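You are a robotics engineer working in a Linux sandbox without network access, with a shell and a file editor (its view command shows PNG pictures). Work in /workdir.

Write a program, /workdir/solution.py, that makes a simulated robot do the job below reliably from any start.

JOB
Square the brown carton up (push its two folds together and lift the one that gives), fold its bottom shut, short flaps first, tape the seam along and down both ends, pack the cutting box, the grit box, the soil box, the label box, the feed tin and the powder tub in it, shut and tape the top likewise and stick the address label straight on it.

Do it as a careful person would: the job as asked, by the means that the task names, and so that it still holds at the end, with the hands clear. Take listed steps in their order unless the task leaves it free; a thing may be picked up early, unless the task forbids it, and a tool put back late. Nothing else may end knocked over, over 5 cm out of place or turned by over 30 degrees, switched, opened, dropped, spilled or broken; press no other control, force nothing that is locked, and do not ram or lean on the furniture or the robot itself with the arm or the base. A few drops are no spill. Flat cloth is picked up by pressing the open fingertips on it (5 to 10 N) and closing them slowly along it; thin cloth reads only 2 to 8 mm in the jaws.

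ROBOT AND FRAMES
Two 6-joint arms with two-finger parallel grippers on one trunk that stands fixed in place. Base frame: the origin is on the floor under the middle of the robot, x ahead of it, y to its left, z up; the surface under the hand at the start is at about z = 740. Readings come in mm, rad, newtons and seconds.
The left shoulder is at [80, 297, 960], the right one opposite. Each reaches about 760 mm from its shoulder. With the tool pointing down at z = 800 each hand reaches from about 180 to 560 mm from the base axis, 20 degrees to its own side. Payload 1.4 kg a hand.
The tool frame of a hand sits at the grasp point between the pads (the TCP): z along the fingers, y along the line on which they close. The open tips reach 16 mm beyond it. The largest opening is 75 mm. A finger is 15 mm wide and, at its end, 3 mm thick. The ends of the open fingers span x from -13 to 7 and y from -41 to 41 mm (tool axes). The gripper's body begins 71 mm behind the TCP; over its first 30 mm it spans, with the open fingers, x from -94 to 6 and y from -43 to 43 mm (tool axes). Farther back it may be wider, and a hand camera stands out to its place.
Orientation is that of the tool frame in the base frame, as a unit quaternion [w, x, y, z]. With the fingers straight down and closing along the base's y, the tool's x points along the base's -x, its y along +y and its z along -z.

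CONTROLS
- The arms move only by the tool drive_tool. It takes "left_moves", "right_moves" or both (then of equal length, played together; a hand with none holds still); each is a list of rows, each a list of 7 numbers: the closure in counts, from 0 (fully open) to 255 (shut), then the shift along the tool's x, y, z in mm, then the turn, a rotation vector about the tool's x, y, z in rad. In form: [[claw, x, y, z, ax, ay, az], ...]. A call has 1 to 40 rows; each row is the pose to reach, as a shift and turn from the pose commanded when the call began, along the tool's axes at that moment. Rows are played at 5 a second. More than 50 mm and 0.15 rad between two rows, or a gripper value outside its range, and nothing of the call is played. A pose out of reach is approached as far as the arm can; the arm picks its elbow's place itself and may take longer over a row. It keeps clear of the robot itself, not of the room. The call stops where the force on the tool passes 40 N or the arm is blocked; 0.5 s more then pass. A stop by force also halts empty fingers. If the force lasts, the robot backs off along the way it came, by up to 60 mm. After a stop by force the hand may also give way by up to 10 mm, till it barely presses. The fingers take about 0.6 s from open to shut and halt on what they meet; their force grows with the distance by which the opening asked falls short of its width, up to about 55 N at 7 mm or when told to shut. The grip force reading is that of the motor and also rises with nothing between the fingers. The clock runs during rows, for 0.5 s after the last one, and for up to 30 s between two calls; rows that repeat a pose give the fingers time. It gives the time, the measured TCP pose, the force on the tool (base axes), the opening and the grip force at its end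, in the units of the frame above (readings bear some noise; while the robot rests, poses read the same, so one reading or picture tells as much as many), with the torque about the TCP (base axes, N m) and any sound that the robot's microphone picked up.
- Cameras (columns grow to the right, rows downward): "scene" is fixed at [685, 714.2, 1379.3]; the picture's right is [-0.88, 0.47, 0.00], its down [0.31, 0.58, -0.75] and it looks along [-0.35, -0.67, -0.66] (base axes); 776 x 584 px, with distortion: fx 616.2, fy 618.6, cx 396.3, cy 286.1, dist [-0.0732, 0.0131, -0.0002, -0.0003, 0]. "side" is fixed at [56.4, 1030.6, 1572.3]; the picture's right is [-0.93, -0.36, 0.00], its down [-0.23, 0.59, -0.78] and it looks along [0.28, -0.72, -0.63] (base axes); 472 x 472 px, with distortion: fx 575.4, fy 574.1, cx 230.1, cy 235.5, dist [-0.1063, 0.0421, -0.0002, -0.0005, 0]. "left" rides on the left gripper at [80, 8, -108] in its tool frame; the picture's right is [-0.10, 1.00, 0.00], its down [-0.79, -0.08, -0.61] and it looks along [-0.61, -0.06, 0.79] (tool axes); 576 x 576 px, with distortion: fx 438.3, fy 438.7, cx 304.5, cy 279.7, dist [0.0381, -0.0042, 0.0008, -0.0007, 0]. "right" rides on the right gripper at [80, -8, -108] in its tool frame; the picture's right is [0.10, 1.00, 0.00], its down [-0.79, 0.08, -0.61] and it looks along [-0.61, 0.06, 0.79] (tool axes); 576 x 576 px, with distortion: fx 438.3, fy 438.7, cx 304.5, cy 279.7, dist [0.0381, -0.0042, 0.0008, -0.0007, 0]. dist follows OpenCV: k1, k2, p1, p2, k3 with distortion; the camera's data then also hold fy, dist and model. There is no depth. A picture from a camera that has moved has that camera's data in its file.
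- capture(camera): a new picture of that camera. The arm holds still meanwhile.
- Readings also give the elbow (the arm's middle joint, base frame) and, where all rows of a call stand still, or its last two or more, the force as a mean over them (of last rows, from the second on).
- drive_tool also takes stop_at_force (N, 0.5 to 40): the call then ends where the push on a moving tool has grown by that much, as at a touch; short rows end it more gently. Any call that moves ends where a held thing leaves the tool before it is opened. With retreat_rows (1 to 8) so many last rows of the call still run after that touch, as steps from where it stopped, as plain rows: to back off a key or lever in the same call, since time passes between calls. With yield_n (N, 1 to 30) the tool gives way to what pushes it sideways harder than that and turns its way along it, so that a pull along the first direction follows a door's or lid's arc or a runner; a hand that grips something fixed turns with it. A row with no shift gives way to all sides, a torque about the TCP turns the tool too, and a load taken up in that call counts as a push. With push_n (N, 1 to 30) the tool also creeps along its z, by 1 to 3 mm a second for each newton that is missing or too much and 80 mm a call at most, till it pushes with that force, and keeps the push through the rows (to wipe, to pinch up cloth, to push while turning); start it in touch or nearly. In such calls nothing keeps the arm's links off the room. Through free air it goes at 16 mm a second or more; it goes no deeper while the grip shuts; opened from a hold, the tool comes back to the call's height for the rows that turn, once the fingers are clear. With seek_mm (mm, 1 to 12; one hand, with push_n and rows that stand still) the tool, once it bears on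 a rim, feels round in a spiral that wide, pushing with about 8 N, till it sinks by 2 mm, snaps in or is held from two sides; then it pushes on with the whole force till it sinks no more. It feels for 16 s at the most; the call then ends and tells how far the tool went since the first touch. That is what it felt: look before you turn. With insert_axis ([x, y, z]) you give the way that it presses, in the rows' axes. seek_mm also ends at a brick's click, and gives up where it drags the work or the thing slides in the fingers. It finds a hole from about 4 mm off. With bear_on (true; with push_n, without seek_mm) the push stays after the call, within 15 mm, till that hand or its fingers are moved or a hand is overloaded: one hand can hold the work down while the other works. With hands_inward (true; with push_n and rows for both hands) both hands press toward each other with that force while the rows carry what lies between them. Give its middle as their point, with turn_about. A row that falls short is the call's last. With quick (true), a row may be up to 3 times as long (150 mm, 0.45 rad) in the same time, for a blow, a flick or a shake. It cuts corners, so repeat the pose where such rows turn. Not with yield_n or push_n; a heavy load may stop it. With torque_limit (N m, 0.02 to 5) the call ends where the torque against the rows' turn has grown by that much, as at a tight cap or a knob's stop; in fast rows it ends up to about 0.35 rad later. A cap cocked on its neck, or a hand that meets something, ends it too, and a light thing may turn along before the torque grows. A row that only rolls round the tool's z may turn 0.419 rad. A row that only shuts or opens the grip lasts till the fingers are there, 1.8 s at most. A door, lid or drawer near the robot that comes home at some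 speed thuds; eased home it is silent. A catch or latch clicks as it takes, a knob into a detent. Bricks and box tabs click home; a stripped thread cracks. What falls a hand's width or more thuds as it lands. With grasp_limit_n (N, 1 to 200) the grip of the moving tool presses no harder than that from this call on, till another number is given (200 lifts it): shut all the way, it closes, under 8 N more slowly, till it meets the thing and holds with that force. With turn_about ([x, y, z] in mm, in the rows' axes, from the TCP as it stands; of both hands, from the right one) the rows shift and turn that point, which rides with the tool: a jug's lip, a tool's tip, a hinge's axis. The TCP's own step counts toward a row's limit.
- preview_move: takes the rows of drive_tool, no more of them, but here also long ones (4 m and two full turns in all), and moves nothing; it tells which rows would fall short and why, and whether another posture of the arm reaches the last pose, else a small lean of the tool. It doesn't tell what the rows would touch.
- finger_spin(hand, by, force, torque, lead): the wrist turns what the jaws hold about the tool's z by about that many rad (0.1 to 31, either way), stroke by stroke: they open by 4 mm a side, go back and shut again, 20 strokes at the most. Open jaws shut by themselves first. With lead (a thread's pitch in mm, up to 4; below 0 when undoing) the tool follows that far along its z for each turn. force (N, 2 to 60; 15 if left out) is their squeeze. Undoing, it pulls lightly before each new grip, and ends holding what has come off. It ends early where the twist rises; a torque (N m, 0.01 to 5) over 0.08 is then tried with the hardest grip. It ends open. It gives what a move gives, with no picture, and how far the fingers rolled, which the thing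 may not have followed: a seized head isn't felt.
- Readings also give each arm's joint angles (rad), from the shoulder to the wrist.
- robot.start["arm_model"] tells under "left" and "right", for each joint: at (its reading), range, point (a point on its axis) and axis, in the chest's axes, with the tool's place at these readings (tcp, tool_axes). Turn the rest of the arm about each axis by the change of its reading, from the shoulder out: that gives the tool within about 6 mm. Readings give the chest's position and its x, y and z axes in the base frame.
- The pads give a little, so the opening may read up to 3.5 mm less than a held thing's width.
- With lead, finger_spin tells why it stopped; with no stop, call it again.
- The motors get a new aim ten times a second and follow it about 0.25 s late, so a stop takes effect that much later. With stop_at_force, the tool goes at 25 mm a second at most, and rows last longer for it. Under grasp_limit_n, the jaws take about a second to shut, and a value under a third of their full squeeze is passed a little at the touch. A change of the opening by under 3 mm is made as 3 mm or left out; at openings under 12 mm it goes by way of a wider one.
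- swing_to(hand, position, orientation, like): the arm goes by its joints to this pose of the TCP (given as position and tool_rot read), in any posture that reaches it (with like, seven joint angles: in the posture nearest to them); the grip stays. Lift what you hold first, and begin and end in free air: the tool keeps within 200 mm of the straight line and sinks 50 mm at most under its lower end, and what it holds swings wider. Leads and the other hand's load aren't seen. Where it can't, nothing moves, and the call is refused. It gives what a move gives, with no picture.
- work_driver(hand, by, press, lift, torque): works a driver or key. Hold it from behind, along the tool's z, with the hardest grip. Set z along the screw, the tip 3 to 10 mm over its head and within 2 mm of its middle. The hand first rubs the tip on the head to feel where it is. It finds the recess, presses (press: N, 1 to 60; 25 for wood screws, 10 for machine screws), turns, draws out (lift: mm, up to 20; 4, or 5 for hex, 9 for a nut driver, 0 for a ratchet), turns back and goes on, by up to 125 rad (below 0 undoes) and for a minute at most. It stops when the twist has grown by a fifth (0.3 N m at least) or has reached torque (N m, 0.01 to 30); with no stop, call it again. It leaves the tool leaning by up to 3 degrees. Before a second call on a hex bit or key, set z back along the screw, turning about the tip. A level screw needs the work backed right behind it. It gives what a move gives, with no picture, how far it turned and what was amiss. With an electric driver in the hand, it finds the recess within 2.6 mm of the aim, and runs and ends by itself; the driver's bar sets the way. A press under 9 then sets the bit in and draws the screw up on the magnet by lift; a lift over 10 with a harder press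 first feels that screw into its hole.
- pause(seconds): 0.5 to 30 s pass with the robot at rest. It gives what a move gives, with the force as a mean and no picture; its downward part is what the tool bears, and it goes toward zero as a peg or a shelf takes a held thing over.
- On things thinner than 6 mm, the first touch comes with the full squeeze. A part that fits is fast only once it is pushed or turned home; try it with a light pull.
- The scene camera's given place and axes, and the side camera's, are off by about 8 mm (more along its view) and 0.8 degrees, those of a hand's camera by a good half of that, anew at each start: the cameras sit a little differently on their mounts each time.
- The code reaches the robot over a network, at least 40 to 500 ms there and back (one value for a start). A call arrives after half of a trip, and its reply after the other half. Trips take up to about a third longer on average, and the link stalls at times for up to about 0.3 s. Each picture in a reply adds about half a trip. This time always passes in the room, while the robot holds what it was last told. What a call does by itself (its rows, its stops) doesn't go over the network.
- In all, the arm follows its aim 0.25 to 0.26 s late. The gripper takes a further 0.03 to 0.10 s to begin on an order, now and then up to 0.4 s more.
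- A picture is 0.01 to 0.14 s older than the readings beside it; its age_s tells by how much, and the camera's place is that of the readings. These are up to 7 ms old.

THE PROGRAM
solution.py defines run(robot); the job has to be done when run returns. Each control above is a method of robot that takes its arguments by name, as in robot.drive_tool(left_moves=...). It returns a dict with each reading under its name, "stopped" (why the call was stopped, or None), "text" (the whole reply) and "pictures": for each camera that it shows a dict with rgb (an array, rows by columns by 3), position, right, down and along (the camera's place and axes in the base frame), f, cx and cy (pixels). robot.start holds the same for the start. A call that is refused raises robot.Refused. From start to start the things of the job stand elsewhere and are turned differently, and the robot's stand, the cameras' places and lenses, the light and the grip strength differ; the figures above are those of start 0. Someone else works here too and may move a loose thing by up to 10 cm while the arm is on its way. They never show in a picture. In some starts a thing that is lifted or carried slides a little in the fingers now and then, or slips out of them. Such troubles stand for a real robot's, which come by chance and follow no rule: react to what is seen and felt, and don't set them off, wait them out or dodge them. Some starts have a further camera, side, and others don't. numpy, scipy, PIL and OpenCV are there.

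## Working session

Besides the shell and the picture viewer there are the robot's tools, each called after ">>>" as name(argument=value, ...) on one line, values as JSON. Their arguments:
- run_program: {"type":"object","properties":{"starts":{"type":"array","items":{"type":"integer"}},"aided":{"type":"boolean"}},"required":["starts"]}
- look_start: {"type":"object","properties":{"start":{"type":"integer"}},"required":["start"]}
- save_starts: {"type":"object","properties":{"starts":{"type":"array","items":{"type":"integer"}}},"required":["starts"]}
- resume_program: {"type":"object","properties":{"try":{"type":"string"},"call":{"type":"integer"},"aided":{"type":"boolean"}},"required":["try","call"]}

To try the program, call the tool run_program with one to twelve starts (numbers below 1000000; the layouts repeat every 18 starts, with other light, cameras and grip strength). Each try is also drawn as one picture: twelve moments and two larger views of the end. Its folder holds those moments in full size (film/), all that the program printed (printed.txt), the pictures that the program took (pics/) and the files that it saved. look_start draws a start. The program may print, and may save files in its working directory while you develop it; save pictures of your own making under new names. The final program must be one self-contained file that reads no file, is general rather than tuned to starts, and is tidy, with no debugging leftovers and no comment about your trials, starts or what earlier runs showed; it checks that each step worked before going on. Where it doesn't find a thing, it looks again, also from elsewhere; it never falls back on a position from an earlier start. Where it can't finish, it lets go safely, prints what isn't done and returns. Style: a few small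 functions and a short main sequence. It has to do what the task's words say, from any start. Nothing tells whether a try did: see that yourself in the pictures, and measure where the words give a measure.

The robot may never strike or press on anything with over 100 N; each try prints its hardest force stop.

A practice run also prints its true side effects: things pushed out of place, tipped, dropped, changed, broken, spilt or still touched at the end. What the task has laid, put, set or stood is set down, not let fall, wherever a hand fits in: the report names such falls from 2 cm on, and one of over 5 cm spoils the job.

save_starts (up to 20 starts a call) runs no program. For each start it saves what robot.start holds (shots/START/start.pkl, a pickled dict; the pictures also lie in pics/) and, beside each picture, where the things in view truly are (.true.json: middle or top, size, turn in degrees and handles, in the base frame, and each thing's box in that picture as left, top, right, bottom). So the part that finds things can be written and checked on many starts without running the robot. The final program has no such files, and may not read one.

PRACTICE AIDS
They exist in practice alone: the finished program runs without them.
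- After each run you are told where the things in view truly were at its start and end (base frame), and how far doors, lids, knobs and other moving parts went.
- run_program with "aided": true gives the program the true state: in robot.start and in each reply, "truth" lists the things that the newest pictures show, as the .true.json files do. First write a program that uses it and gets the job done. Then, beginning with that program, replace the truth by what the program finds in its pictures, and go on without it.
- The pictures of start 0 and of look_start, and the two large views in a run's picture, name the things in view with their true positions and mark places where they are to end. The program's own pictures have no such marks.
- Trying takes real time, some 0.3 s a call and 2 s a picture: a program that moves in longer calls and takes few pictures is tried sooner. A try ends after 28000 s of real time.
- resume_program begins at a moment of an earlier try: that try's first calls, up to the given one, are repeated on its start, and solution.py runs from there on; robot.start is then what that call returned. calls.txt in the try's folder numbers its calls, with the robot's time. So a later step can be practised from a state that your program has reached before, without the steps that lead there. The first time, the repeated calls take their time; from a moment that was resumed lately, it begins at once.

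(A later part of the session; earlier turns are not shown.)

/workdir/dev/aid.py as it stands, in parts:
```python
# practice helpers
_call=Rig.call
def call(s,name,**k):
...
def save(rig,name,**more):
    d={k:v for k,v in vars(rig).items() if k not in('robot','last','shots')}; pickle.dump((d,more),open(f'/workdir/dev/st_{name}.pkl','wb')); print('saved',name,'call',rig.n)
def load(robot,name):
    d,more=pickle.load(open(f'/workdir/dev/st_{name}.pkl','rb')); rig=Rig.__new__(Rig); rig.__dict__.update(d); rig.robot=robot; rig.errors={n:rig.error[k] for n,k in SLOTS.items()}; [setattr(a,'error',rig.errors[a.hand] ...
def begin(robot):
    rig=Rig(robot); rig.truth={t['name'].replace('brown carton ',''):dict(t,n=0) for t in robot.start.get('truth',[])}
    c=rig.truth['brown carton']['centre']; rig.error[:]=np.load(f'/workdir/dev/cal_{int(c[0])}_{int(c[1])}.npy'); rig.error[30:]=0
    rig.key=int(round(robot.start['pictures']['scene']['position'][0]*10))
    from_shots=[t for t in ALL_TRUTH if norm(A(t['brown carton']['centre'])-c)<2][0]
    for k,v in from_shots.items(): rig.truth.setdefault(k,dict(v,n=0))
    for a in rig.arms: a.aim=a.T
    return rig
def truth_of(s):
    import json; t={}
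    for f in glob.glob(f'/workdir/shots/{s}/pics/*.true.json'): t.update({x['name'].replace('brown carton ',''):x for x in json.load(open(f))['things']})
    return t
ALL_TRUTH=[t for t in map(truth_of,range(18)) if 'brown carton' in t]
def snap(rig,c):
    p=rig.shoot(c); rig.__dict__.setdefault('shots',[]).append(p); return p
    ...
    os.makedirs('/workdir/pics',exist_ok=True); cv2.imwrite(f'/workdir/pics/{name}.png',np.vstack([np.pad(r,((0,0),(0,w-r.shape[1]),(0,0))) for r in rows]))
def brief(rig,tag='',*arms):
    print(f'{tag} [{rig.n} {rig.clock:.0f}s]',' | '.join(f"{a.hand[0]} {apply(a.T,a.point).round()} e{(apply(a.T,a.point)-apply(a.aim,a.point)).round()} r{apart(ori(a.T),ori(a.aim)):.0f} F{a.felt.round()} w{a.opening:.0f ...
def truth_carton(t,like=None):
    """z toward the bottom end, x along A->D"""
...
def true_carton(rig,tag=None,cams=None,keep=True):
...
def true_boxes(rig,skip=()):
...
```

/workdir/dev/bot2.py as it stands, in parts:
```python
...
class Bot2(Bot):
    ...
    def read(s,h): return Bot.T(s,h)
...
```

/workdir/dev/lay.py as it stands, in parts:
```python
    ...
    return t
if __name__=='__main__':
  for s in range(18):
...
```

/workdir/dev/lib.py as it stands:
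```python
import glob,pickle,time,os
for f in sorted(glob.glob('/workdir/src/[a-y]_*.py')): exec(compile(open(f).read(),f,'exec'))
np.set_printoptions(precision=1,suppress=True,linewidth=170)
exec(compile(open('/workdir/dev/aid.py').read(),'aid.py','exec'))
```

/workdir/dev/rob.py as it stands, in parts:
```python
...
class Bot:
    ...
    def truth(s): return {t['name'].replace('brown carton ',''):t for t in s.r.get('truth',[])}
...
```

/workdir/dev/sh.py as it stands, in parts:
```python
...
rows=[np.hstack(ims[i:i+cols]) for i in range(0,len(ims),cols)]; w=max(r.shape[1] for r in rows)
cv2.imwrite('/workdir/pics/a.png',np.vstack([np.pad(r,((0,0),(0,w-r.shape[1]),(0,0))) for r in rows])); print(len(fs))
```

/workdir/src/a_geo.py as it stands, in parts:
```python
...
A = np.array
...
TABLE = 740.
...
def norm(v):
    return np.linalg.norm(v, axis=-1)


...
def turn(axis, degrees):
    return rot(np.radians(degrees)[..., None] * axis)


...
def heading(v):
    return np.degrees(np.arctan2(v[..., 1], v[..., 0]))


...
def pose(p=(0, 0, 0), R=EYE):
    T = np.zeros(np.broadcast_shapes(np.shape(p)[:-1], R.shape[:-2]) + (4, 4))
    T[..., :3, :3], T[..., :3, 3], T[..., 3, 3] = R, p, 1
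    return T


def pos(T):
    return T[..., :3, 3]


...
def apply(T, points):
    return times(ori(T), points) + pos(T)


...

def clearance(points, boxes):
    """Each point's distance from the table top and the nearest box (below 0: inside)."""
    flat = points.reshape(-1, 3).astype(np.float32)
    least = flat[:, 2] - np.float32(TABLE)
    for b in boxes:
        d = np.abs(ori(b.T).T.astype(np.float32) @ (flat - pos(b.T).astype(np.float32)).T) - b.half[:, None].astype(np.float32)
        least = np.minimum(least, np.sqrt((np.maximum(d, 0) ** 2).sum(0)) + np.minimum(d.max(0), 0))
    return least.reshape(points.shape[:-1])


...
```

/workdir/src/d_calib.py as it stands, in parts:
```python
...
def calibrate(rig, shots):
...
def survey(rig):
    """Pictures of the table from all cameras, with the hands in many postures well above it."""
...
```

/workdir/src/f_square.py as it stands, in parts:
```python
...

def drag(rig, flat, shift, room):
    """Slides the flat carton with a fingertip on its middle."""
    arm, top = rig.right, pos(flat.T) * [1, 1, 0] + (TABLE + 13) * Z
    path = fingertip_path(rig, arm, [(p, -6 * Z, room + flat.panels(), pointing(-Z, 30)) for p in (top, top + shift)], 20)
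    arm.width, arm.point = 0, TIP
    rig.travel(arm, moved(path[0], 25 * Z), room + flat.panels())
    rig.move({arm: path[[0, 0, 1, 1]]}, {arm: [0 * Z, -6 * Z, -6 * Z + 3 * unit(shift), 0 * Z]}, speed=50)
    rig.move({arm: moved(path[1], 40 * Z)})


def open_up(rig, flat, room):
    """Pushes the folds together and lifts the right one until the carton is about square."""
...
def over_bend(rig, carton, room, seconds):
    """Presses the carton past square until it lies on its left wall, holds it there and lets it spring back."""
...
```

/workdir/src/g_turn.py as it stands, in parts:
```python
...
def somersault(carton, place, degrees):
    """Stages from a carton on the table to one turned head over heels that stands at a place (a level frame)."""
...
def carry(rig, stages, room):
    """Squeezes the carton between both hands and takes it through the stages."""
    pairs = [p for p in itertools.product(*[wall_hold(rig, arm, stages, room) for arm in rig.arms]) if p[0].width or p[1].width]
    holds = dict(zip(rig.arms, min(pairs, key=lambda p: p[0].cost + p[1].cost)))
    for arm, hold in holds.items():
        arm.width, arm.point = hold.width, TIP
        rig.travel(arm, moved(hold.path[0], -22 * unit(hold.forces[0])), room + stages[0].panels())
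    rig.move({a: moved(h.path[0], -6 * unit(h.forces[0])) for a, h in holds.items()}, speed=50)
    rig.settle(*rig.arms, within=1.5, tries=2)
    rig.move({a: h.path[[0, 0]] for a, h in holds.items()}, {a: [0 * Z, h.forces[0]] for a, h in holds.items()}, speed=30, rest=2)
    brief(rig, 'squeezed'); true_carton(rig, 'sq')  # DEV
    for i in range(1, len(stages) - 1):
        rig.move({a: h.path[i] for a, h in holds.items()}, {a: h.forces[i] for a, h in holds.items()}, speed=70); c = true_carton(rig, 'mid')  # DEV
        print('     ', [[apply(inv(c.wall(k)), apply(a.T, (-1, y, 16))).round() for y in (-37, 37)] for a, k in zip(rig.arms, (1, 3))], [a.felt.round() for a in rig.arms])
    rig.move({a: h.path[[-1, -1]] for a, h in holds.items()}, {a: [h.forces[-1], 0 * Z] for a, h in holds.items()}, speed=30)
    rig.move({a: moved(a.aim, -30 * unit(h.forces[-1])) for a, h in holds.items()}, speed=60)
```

>>> run_program(starts=[18,36], aided=true)

```text
start 18: the program ran to its end; ended at 97 s after 62 calls; force stops 0; side effects: none; picture: runs/039_start18/film.png
truly, at the start (base frame, mm): brown carton middle [429.0, 21.0, 742.0], turned -90.0 degrees; cutting box middle [272.0, 385.0, 760.0], turned 95.0 degrees; brown carton inside top [384.0, 21.0, 828.0], turned -90.0 degrees; grit box middle [316.0, 240.0, 759.0], turned 174.0 degrees; soil box middle [412.0, 363.0, 760.0], turned -18.0 degrees; label box middle [443.0, 209.0, 752.0], turned 26.0 degrees; feed tin middle [526.0, 367.0, 759.0], turned 14.0 degrees; powder tub middle [561.0, 184.0, 760.0], turned 93.0 degrees; address label middle [611.0, -191.0, 815.0], turned -98.0 degrees; brown carton front bottom flap middle [335.0, 22.0, 742.0], turned to 0.0 degrees (shut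 90.0, open 0.0); brown carton left bottom flap middle [339.0, 57.0, 749.0], turned to 0.0 degrees (shut 90.0, open 0.0); brown carton back bottom flap middle [334.0, -148.0, 752.0], turned to 0.0 degrees (shut 90.0, open 0.0); brown carton right bottom flap middle [338.0, -183.0, 745.0], turned to -0.0 degrees (shut 90.0, open 0.0); brown carton left wall middle [429.0, 56.0, 749.0], turned to 2.0 degrees (shut 90.0, open 0.0); brown carton back wall middle [428.0, -149.0, 752.0], turned to 178.0 degrees (shut 90.0, open 0.0); brown carton right wall middle [428.0, -184.0, 745.0], turned to 2.0 degrees (shut 90.0, open 0.0)
truly, at the end (base frame, mm): brown carton middle [378.0, -126.0, 854.0], turned 101.0 degrees; cutting box middle [272.0, 385.0, 760.0], turned 95.0 degrees; grit box middle [316.0, 240.0, 759.0], turned 174.0 degrees; soil box middle [412.0, 363.0, 760.0], turned -18.0 degrees; label box middle [444.0, 209.0, 752.0], turned 26.0 degrees; feed tin middle [526.0, 367.0, 759.0], turned 14.0 degrees; powder tub middle [561.0, 184.0, 760.0], turned 93.0 degrees; address label middle [611.0, -191.0, 815.0], turned -98.0 degrees; brown carton back top flap middle [438.0, 60.0, 853.0], turned to 1.4 degrees (shut 90.0, open 0.0); brown carton front top flap middle [470.0, -108.0, 854.0], turned to 1.3 degrees (shut 90.0, open 0.0); brown carton back wall middle [346.0, 44.0, 852.0], turned to 114.1 degrees (shut 90.0, open 0.0); brown carton front bottom flap middle [286.0, -144.0, 854.0], turned to 0.1 degrees (shut 90.0, open 0.0); brown carton right top flap middle [441.0, 23.0, 965.0], turned to 0.1 degrees (shut 90.0, open 0.0); brown carton right wall middle [353.0, 7.0, 965.0], turned to 65.9 degrees (shut 90.0, open 0.0); brown carton left wall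 middle [371.0, -89.0, 742.0], turned to 65.9 degrees (shut 90.0, open 0.0); brown carton left top flap middle [459.0, -73.0, 743.0], turned to 1.3 degrees (shut 90.0, open 0.0)
truly, parts that move: brown carton front bottom flap turns from 90 (shut) to 0 (open) degrees: 0 at the start, 0 to 0.1 on the way, 0.1 at the end; brown carton left bottom flap turns from 90 (shut) to 0 (open) degrees: 0 at the start, 0 to 0 on the way, 0 at the end; brown carton back bottom flap turns from 90 (shut) to 0 (open) degrees: 0 at the start, 0 to 0.1 on the way, 0.1 at the end; brown carton right bottom flap turns from 90 (shut) to 0 (open) degrees: -0 at the start, -0 to -0 on the way, 0 at the end; brown carton left wall turns from 90 (shut) to 0 (open) degrees: 2 at the start, 2 to 135 on the way, 65.9 at the end; brown carton back wall turns from 90 (shut) to 0 (open) degrees: 178 at the start, 45 to 178 on the way, 114.1 at the end; brown carton right wall turns from 90 (shut) to 0 (open) degrees: 2 at the start, 2 to 135 on the way, 65.9 at the end; brown carton back top flap turns from 90 (shut) to 0 (open) degrees: 0 at the start, 0 to 2.1 on the way, 1.4 at the end

start 36: the program ran to its end; ended at 80 s after 63 calls; force stops 0; side effects: none; picture: runs/039_start36/film.png
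truly, at the start (base frame, mm): brown carton middle [429.0, 21.0, 742.0], turned -90.0 degrees; cutting box middle [272.0, 385.0, 760.0], turned 95.0 degrees; brown carton inside top [384.0, 21.0, 828.0], turned -90.0 degrees; grit box middle [316.0, 240.0, 759.0], turned 174.0 degrees; soil box middle [412.0, 363.0, 760.0], turned -18.0 degrees; label box middle [443.0, 209.0, 752.0], turned 26.0 degrees; feed tin middle [526.0, 367.0, 759.0], turned 14.0 degrees; powder tub middle [561.0, 184.0, 760.0], turned 93.0 degrees; address label middle [611.0, -191.0, 815.0], turned -98.0 degrees; brown carton front bottom flap middle [335.0, 22.0, 742.0], turned to 0.0 degrees (shut 90.0, open 0.0); brown carton left bottom flap middle [339.0, 57.0, 749.0], turned to 0.0 degrees (shut 90.0, open 0.0); brown carton back bottom flap middle [334.0, -148.0, 752.0], turned to 0.0 degrees (shut 90.0, open 0.0); brown carton left wall middle [429.0, 56.0, 749.0], turned to 2.0 degrees (shut 90.0, open 0.0); brown carton back wall middle [428.0, -149.0, 752.0], turned to 178.0 degrees (shut 90.0, open 0.0); brown carton left top flap middle [519.0, 56.0, 749.0], turned to 0.0 degrees (shut 90.0, open 0.0); brown carton front top flap middle [523.0, 21.0, 742.0], turned to 0.0 degrees (shut 90.0, open 0.0)
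truly, at the end (base frame, mm): brown carton middle [447.0, -112.0, 856.0], turned 100.0 degrees; cutting box middle [272.0, 385.0, 760.0], turned 95.0 degrees; grit box middle [316.0, 240.0, 759.0], turned 174.0 degrees; soil box middle [412.0, 363.0, 760.0], turned -18.0 degrees; label box middle [444.0, 209.0, 752.0], turned 26.0 degrees; feed tin middle [526.0, 367.0, 759.0], turned 14.0 degrees; powder tub middle [561.0, 184.0, 760.0], turned 93.0 degrees; address label middle [611.0, -191.0, 815.0], turned -98.0 degrees; brown carton front bottom flap middle [355.0, -128.0, 856.0], turned to 1.5 degrees (shut 90.0, open 0.0); brown carton back wall middle [416.0, 59.0, 855.0], turned to 111.1 degrees (shut 90.0, open 0.0); brown carton back bottom flap middle [323.0, 42.0, 855.0], turned to 0.1 degrees (shut 90.0, open 0.0); brown carton back top flap middle [508.0, 76.0, 855.0], turned to 0.1 degrees (shut 90.0, open 0.0); brown carton right wall middle [424.0, 16.0, 969.0], turned to 68.9 degrees (shut 90.0, open 0.0); brown carton front top flap middle [539.0, -94.0, 856.0], turned to 0.7 degrees (shut 90.0, open 0.0); brown carton right bottom flap middle [335.0, -1.0, 969.0], turned to 0.0 degrees (shut 90.0, open 0.0); brown carton left bottom flap middle [351.0, -85.0, 742.0], turned to 0.1 degrees (shut 90.0, open 0.0)
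truly, parts that move: brown carton front bottom flap turns from 90 (shut) to 0 (open) degrees: 0 at the start, 0 to 2 on the way, 1.5 at the end; brown carton left bottom flap turns from 90 (shut) to 0 (open) degrees: 0 at the start, 0 to 0.1 on the way, 0.1 at the end; brown carton back bottom flap turns from 90 (shut) to 0 (open) degrees: 0 at the start, 0 to 0.1 on the way, 0.1 at the end; brown carton left wall turns from 90 (shut) to 0 (open) degrees: 2 at the start, 2 to 135 on the way, 80.3 at the end; brown carton back wall turns from 90 (shut) to 0 (open) degrees: 178 at the start, 45 to 178 on the way, 111.1 at the end; brown carton left top flap turns from 90 (shut) to 0 (open) degrees: 0 at the start, 0 to 0 on the way, 0 at the end; brown carton front top flap turns from 90 (shut) to 0 (open) degrees: 0 at the start, 0 to 0.9 on the way, 0.7 at the end; brown carton back top flap turns from 90 (shut) to 0 (open) degrees: 0 at the start, 0 to 0.1 on the way, 0.1 at the end
```

```bash
cd /workdir; cat dev/log*.txt | grep -v "^   path\|^down\|^in \|^squeeze \|^lift\|^alone\|^on top\|^rel" | sed 's/array//g' | cut -c1-190
```

```text
key 7086
dragged [7 11s] at [404. -60. 747.] x [   0. -100.    0.] z [-100.   -0.   -0.] corner 2 [-0.  0.  0.  0.  0.  0.  0.  0.]
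up [17 33s] l [396.   6. 755.] e[-1.  8. -9.] r2 F[-2.  7. -0.] w0 | r [ 407. -242.  917.] e[2. 7. 3.] r2 F[ 1. -2.  9.] w0
up [19 33s] at [ 403. -117.  834.] x [   0. -100.   -5.] z [-100.   -0.    0.] corner 89 [-0.  0.  0.  0. -0.  0.  0.  0.]
open [22 36s] at [ 403. -121.  828.] x [   1. -100.    0.] z [-100.   -1.   -0.] corner 84 [-0.  0.  0.  0. -0.  0.  0.  0.]
handed [28 48s] at [403. -74. 820.] x [   1. -100.    0.] z [-100.   -1.    0.] corner 116 [-0.  0.  0.  0. -0.  0.  0.  0.]
bent [29 52s] l [389.  82. 806.] e[-13.   1.   0.] r3 F[-4.  2.  8.] w0 | r [ 429. -310.  970.] e[24. -6. -4.] r5 F[0. 1. 0.] w0
bent [31 52s] at [397. -29. 828.] x [  3. -71.  71.] z [-100.   -5.    0.] corner 135 [-0.  0.  0.  0. -0.  0.  0.  0.]
lie [36 59s] at [393.  55. 864.] x [  0.  -1. 100.] z [-100.   -5.    0.] corner 90 [-0.  0.  0.  0. -0.  0.  0.  0.]
saved lie7086 call 36
   spread left 0.3 210 [20, 20, 20, 20, 20, 20, 20]
   spread right 0.2 330 [20, 20, 20, 20, 20, 20, 20]
squeezed [41 76s] l [390. 144. 863.] e[ 1.  0. -1.] r0 F[-0.  8.  1.] w70 | r [399. -33. 865.] e[ 2. -0.  1.] r1 F[-0. -9. -1.] w70
sq [43 76s] at [394.  56. 864.] x [  0.  -0. 100.] z [-100.   -5.    0.] corner 90 [-0.  0.  0.  0. -0.  0.  0.  0.]
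mid [46 78s] at [390.  55. 887.] x [  3.  -0. 100.] z [-100.   -5.    3.] corner 91 [ 0.  0.  0.  0. -0.  0.  0.  0.]
      [[([ 1., 32., 18.]), ([  2., -32., -19.])], [([  3., -31.,  17.]), ([  3.,  34., -20.])]] [([-1.,  8., -5.]), ([ 2., -7., -3.])]
mid [49 82s] at [393.  37. 932.] x [40.  1. 92.] z [-92.  -3.  40.] corner 88 [ 0.  0.  0.  0. -0.  0.  0.  0.]
      [[([ 2., 32., 18.]), ([  3., -33., -19.])], [([  3., -30.,  17.]), ([  3.,  35., -20.])]] [([ 3.,  8., -3.]), ([-4., -6., -2.])]
mid [52 84s] at [366.  16. 863.] x [  0.   4. 100.] z [-100.   -1.    0.] corner 88 [0. 0. 0. 0. 0. 0. 0. 1.]
      [[([  2., -76.,   5.]), ([  3., -96., -66.])], [([ 3., 80.,  5.]), ([  3., 100., -66.])]] [([-3.,  7., -1.]), ([-2., -4., -1.])]
mid [55 88s] at [363.  -4. 863.] x [ -0.   5. 100.] z [-100.   -1.   -0.] corner 87 [0. 0. 0. 0. 0. 1. 0. 1.]
      [[([  2., -79.,   1.]), ([  3., -70., -72.])], [([ 3., 86.,  2.]), ([  2.,  77., -72.])]] [([-2.,  7., -1.]), ([-5., -3.,  1.])]
mid [58 91s] at [360. -36. 862.] x [-1. 23. 97.] z [-99. -11.   2.] corner 76 [0. 0. 0. 0. 0. 1. 0. 1.]
      [[([  3., -61., -18.]), ([  4., -24., -82.])], [([ 2., 75., -2.]), ([  0.,  39., -67.])]] [([-6.,  4., -0.]), ([-1., -4.,  2.])]
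stood [62 96s] at [362. -41. 853.] x [-8. 40. 91.] z [-98. -18.  -0.] corner 66 [0. 0. 0. 0. 0. 1. 0. 1.]
saved stood7086 call 62
key 7009
dragged [7 10s] at [403. -61. 747.] x [   0. -100.    0.] z [-100.   -0.    0.] corner 2 [0. 0. 0. 0. 0. 0. 0. 0.]
up [17 29s] l [395.   7. 754.] e[ -1.  10. -10.] r3 F[-4. 10.  0.] w0 | r [ 406. -244.  917.] e[2. 6. 3.] r1 F[-2. -2.  9.] w0
up [19 29s] at [ 403. -117.  835.] x [   2. -100.   -5.] z [-100.   -2.    0.] corner 87 [-0.  0.  0.  0. -0.  0.  0.  0.]
open [22 31s] at [ 403. -121.  827.] x [   2. -100.   -0.] z [-100.   -2.   -0.] corner 81 [-0.  0.  0.  0. -0.  0.  0.  0.]
handed [28 41s] at [402. -73. 822.] x [   2. -100.    0.] z [-100.   -2.   -0.] corner 114 [-0.  0.  0.  0. -0.  0.  0.  0.]
bent [29 45s] l [386.  88. 804.] e[-12.   4.  -3.] r3 F[-4.  1.  6.] w0 | r [ 429. -310.  968.] e[24. -5. -5.] r6 F[-3.  2. -2.] w0
bent [31 45s] at [395. -26. 829.] x [  4. -71.  71.] z [-100.   -5.    0.] corner 135 [-0.  0.  0.  0. -0.  0.  0.  0.]
lie [36 50s] at [390.  71. 863.] x [-0. 11. 99.] z [-100.   -5.    0.] corner 84 [-0.  0.  0.  0. -0.  0.  0.  0.]
saved lie7009 call 36
   spread left 0.9 225 [20, 20, 20, 20, 20, 20, 20]
   spread right 0.2 345 [20, 20, 20, 20, 20, 20, 20]
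squeezed [42 65s] l [386. 160. 863.] e[1. 1. 0.] r1 F[ 0.  6. -0.] w71 | r [393. -17. 864.] e[-1.  0.  1.] r0 F[-2. -9.  2.] w70
sq [44 65s] at [390.  72. 863.] x [-1. 10. 99.] z [-100.   -5.   -0.] corner 84 [-0.  0.  0.  0. -0.  0.  0.  0.]
mid [47 67s] at [387.  71. 895.] x [ 1. 13. 99.] z [-100.   -2.    1.] corner 80 [ 0.  0.  0.  0. -0.  0.  0.  0.]
      [[([ 2., 25., 26.]), ([  2., -28., -26.])], [([  3., -34.,  10.]), ([ 3., 37., -9.])]] [([ 0.,  4., -4.]), ([ 2., -8., -3.])]
mid [50 69s] at [381.  43. 918.] x [25. 15. 96.] z [-97.   1.  25.] corner 63 [ 0.  0.  0.  0. -0.  0.  0.  1.]
      [[([ 3., 18., 30.]), ([  4., -28., -28.])], [([ 3., 14., 11.]), ([  3.,  82., -18.])]] [([-1.,  1., -2.]), ([ 0., -3., -3.])]
mid [53 71s] at [395.  22. 902.] x [ -0.  10. 100.] z [-100.   -5.   -0.] corner 57 [0. 0. 0. 0. 0. 0. 0. 1.]
      [[([  2., -23.,  41.]), ([  4., -24., -33.])], [([10., 78., 41.]), ([  5., 116., -23.])]] [([-3.,  1.,  0.]), ([-2., -0.,  0.])]
mid [56 73s] at [406.  -7. 895.] x [ 0. 20. 98.] z [-99. -10.   2.] corner 56 [0. 0. 0. 0. 0. 0. 0. 1.]
      [[([  3., -41.,  41.]), ([  4., -15., -28.])], [([ 4., 81., 58.]), ([  3.,  93., -15.])]] [([-6., -1., -1.]), ([-3.,  1.,  0.])]
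mid [59 76s] at [431. -31. 879.] x [-6. 33. 94.] z [-98. -18.   0.] corner 55 [0. 0. 0. 0. 0. 0. 0. 1.]
      [[([  3., -41.,  44.]), ([14., 10., -8.])], [([ 3., 67., 79.]), ([ 1., 49.,  7.])]] [([-6.,  4.,  1.]), ([-3., -1.,  3.])]
stood [63 80s] at [431. -27. 855.] x [-7. 35. 93.] z [-98. -18.  -0.] corner 69 [0. 0. 0. 2. 0. 0. 0. 1.]
saved stood7009 call 63
```

```bash
cd /workdir/dev; cat > /tmp/map.py <<'E'
import sys; sys.path.insert(0,'/workdir/dev')
from lib import *
ims=[]
for s in range(18):
    t=truth_of(s); im=np.full((330,400,3),255,np.uint8)
    def px(P): P=A(P); return np.c_[200-(P[:,1]+60)/3,300-P[:,0]/3+20].astype(np.int32)
    def rect(c,yaw,size,col): cv2.polylines(im,[px(apply(pose((*c[:2],0),turn(Z,float(yaw))),A([(-1,-1,0),(1,-1,0),(1,1,0),(-1,1,0)])*A([size[0],size[1],0])/2))],True,col,1)
    for x in range(100,900,100): cv2.line(im,*px([(x,700,0),(x,-700,0)]).tolist(),(235,235,235))
    for y in range(-600,600,100): cv2.line(im,*px([(0,y,0),(900,y,0)]).tolist(),(235,235,235) if y else (180,180,180))
    rect((0,0),0,(300,860),(0,0,0))
    c=truth_carton(t); rect(pos(c.T),heading(c.T[:3,0]),(410,273),(0,100,200))
    for k,v in t.items():
        if k.split()[-1] in('box','tin','tub','gun','label','leaflet'): rect(v['centre'],v['yaw'],v['size'],(0,150,0) if 'gun' in k else (0,0,255) if 'address' in k else (200,0,0))
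    cv2.putText(im,str(s),(5,25),0,.8,(0,0,0),2); ims.append(im[30:300])
cv2.imwrite('/workdir/pics/a.png',np.vstack([np.hstack(ims[i:i+4]+[ims[0]*0]*(4-len(ims[i:i+4]))) for i in range(0,18,4)]))
E
python3 /tmp/map.py
```

```text
(no output)
```

View /workdir/pics/a.png

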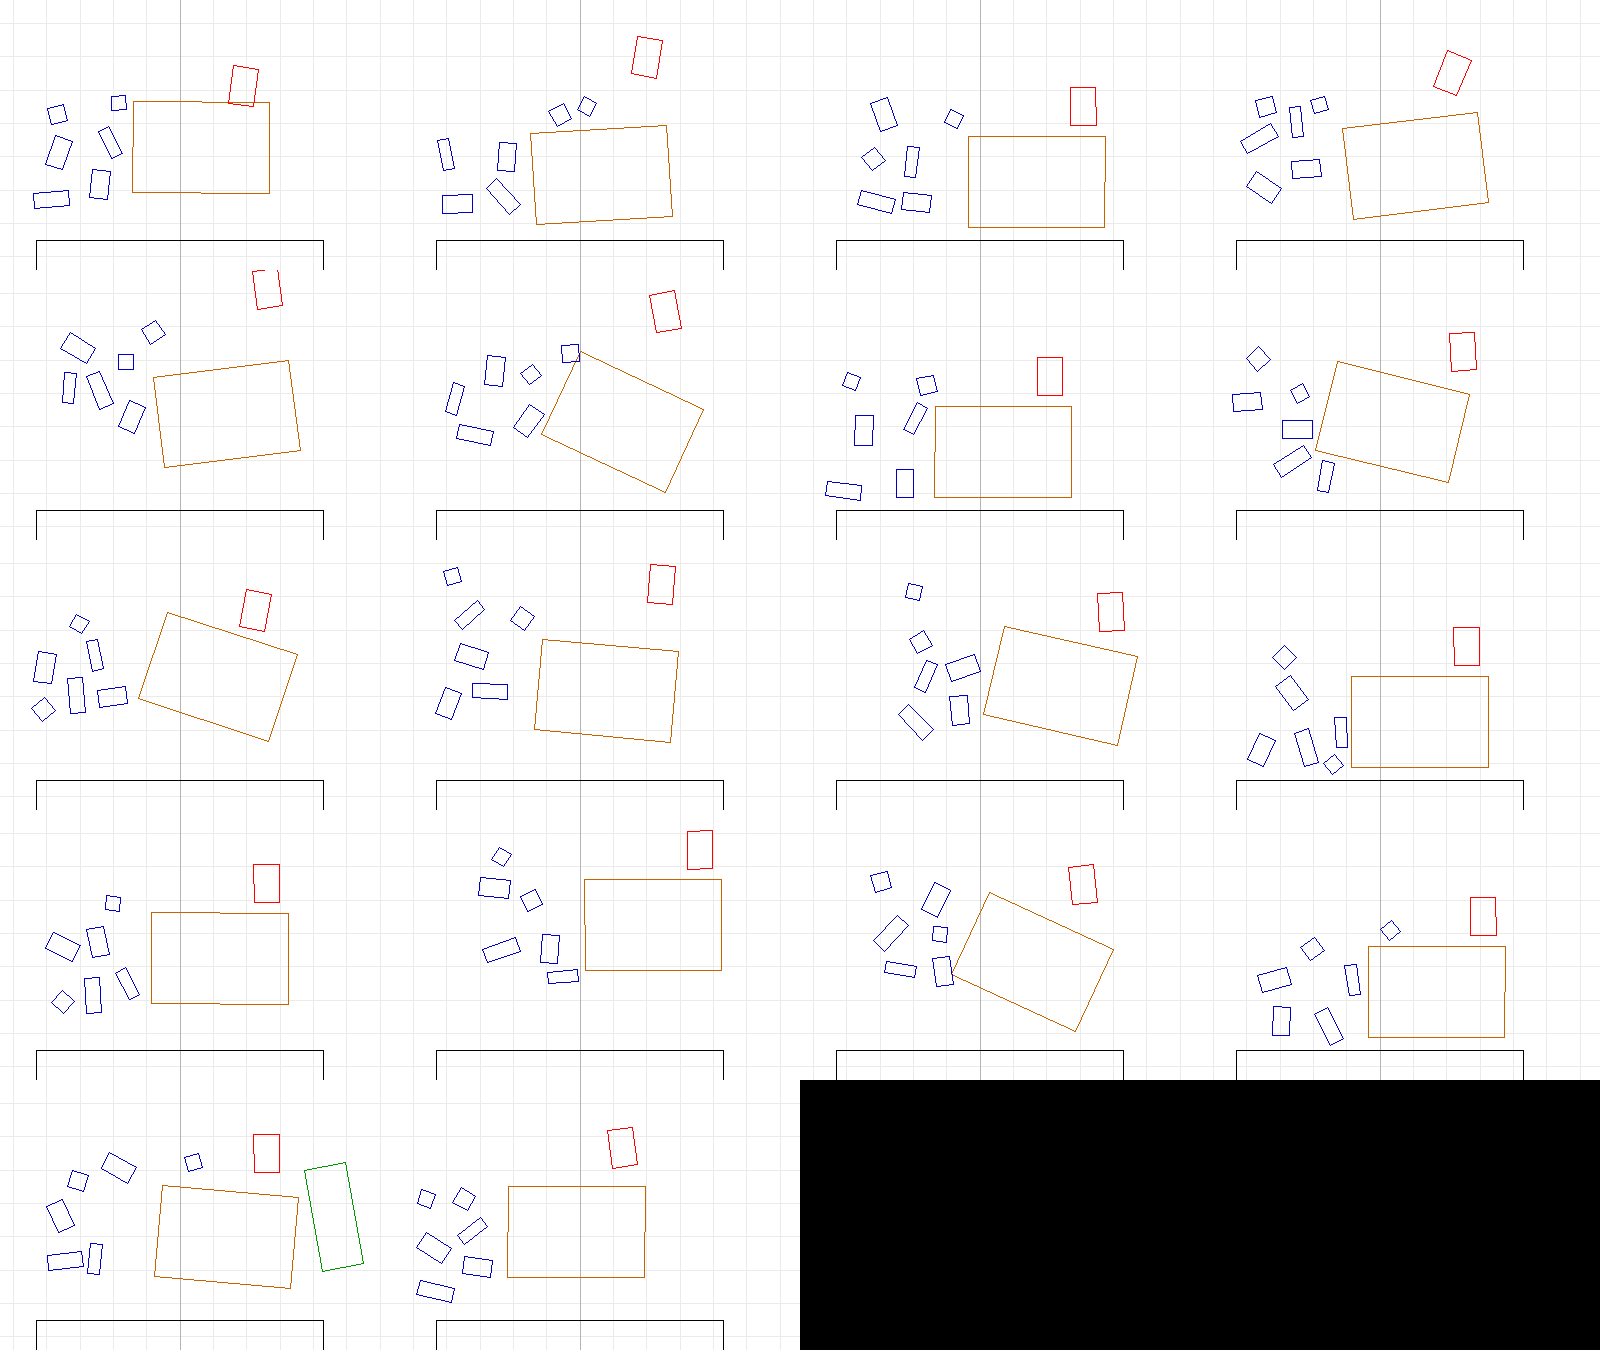

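```bash
cd /workdir; python3 - <<'E'
s=open('src/f_square.py').read()
s=s.replace('''def drag(rig''','''def elbow_room(flat, room):
    """The shift of the flat carton that leaves room for the fingers at its folds and for it to rise."""
    shifts = A([(x, y, 0) for x in range(-70, 71, 10) for y in range(-90, 91, 10)], float)
    grid = A([(x, 0, z) for x in np.linspace(-205, 205, 15) for z in np.linspace(-137, 137, 11)], float)
    pokes = A([(x, 0, z) for x in (-225, 225) for z in (-30, 0, 30)], float)
    cost = norm(shifts) / 40 + (np.maximum(0, np.abs(flat.T[0, 3] + shifts[:, 0] - 400) - 30) / 60) ** 2
    for points, need in ((grid, 16), (pokes, 28)):
        points = apply(flat.T, points) * (1, 1, 0) + (TABLE + 20) * Z
        free = clearance(points + shifts[:, None], room, table=False).min(1)
        cost += (np.maximum(0, need - free) / 5) ** 2
    return shifts[cost.argmin()]


def drag(rig''')
open('src/f_square.py','w').write(s)
s=open('src/a_geo.py').read()
s=s.replace("def clearance(points, boxes):","def clearance(points, boxes, table=True):").replace("least = flat[:, 2] - np.float32(TABLE)","least = flat[:, 2] - np.float32(TABLE if table else 0)")
open('src/a_geo.py','w').write(s)
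s=open('dev/aid.py').read()
s+='''
def begin_survey(robot):
    rig=Rig(robot); rig.truth={t['name'].replace('brown carton ',''):dict(t,n=0) for t in robot.start.get('truth',[])}
    rig.key=int(round(robot.start['pictures']['scene']['position'][0]*10)); shots=survey(rig); c=rig.truth['brown carton']['centre']
    rig.layout=[i for i in range(18) if norm(A(truth_of(i).get('brown carton',{'centre':0})['centre'])-c)<2]; print('key',rig.key,'layout',rig.layout)
    pickle.dump((shots,rig.truth,rig.error),open(f'/workdir/dev/sv_{rig.key}.pkl','wb')); calibrate(rig,shots)
    np.save(f'/workdir/dev/cal_{int(c[0])}_{int(c[1])}.npy',rig.error); pickle.dump(rig.truth,open(f'/workdir/dev/tr_{int(c[0])}_{int(c[1])}.pkl','wb'))
    for a in rig.arms: a.aim=a.T
    return rig
'''
s=s.replace("""    from_shots=[t for t in ALL_TRUTH if norm(A(t['brown carton']['centre'])-c)<2][0]
""","""    from_shots=pickle.load(open(f'/workdir/dev/tr_{int(c[0])}_{int(c[1])}.pkl','rb'))
""").replace("ALL_TRUTH=[t for t in map(truth_of,range(18)) if 'brown carton' in t]\n","")
s=s.replace("def brief(rig,tag='',*arms):\n","def brief(rig,tag='',*arms):\n    if QUIET: return\n").replace("# practice helpers","# practice helpers\nQUIET=False")
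open('dev/aid.py','w').write(s)
import pickle,sys
sys.path.insert(0,'/workdir/dev')
from lib import *
import lib
sys.modules['__main__'].Shot=Shot
pickle.dump(pickle.load(open('dev/sv_6850.pkl','rb'))[1],open('dev/tr_429_21.pkl','wb'))
E
cd dev; cat > exp.py <<'E'
from lib import *
import lib; lib.QUIET=True
def run(robot):
    rig=begin_survey(robot); flat=truth_carton(rig.truth); room=true_boxes(rig); shift=elbow_room(flat,room); print('shift',shift)
    if norm(shift)>5: drag(rig,flat,shift,room); flat=true_carton(rig,'dragged')
    open_up(rig,flat,room); c=true_carton(rig,'open')
    if c.corner<60: return
    over_bend(rig,c,room,1); c=true_carton(rig,'lie'); save(rig,f'lie{rig.key}',c=c,room=room)
    carry(rig,somersault(c,pose(pos(c.T)-[0,50,0]),90),room); c=true_carton(rig,'stood'); save(rig,f'stood{rig.key}',c=c,room=room)
E
sed -i "s/^        print('     ', \[\[apply.*/        print('     ', [apply(inv(c.wall(k)), apply(a.T, TIP)).round().tolist() for a, k in zip(rig.arms, (1, 3))], round(c.corner), round(c.T[2, 3]))  # DEV/; s/c = true_carton(rig, 'mid')/c = true_carton(rig, None, keep=False)/; s/; true_carton(rig, 'sq')//" ../src/g_turn.py
sed -i "s/; true_carton(rig, '\(lift\|up\|handed\|bent\)')//; /^    print('   path'/d" ../src/f_square.py; rm -f log*.txt
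```

```text
(no output)
```

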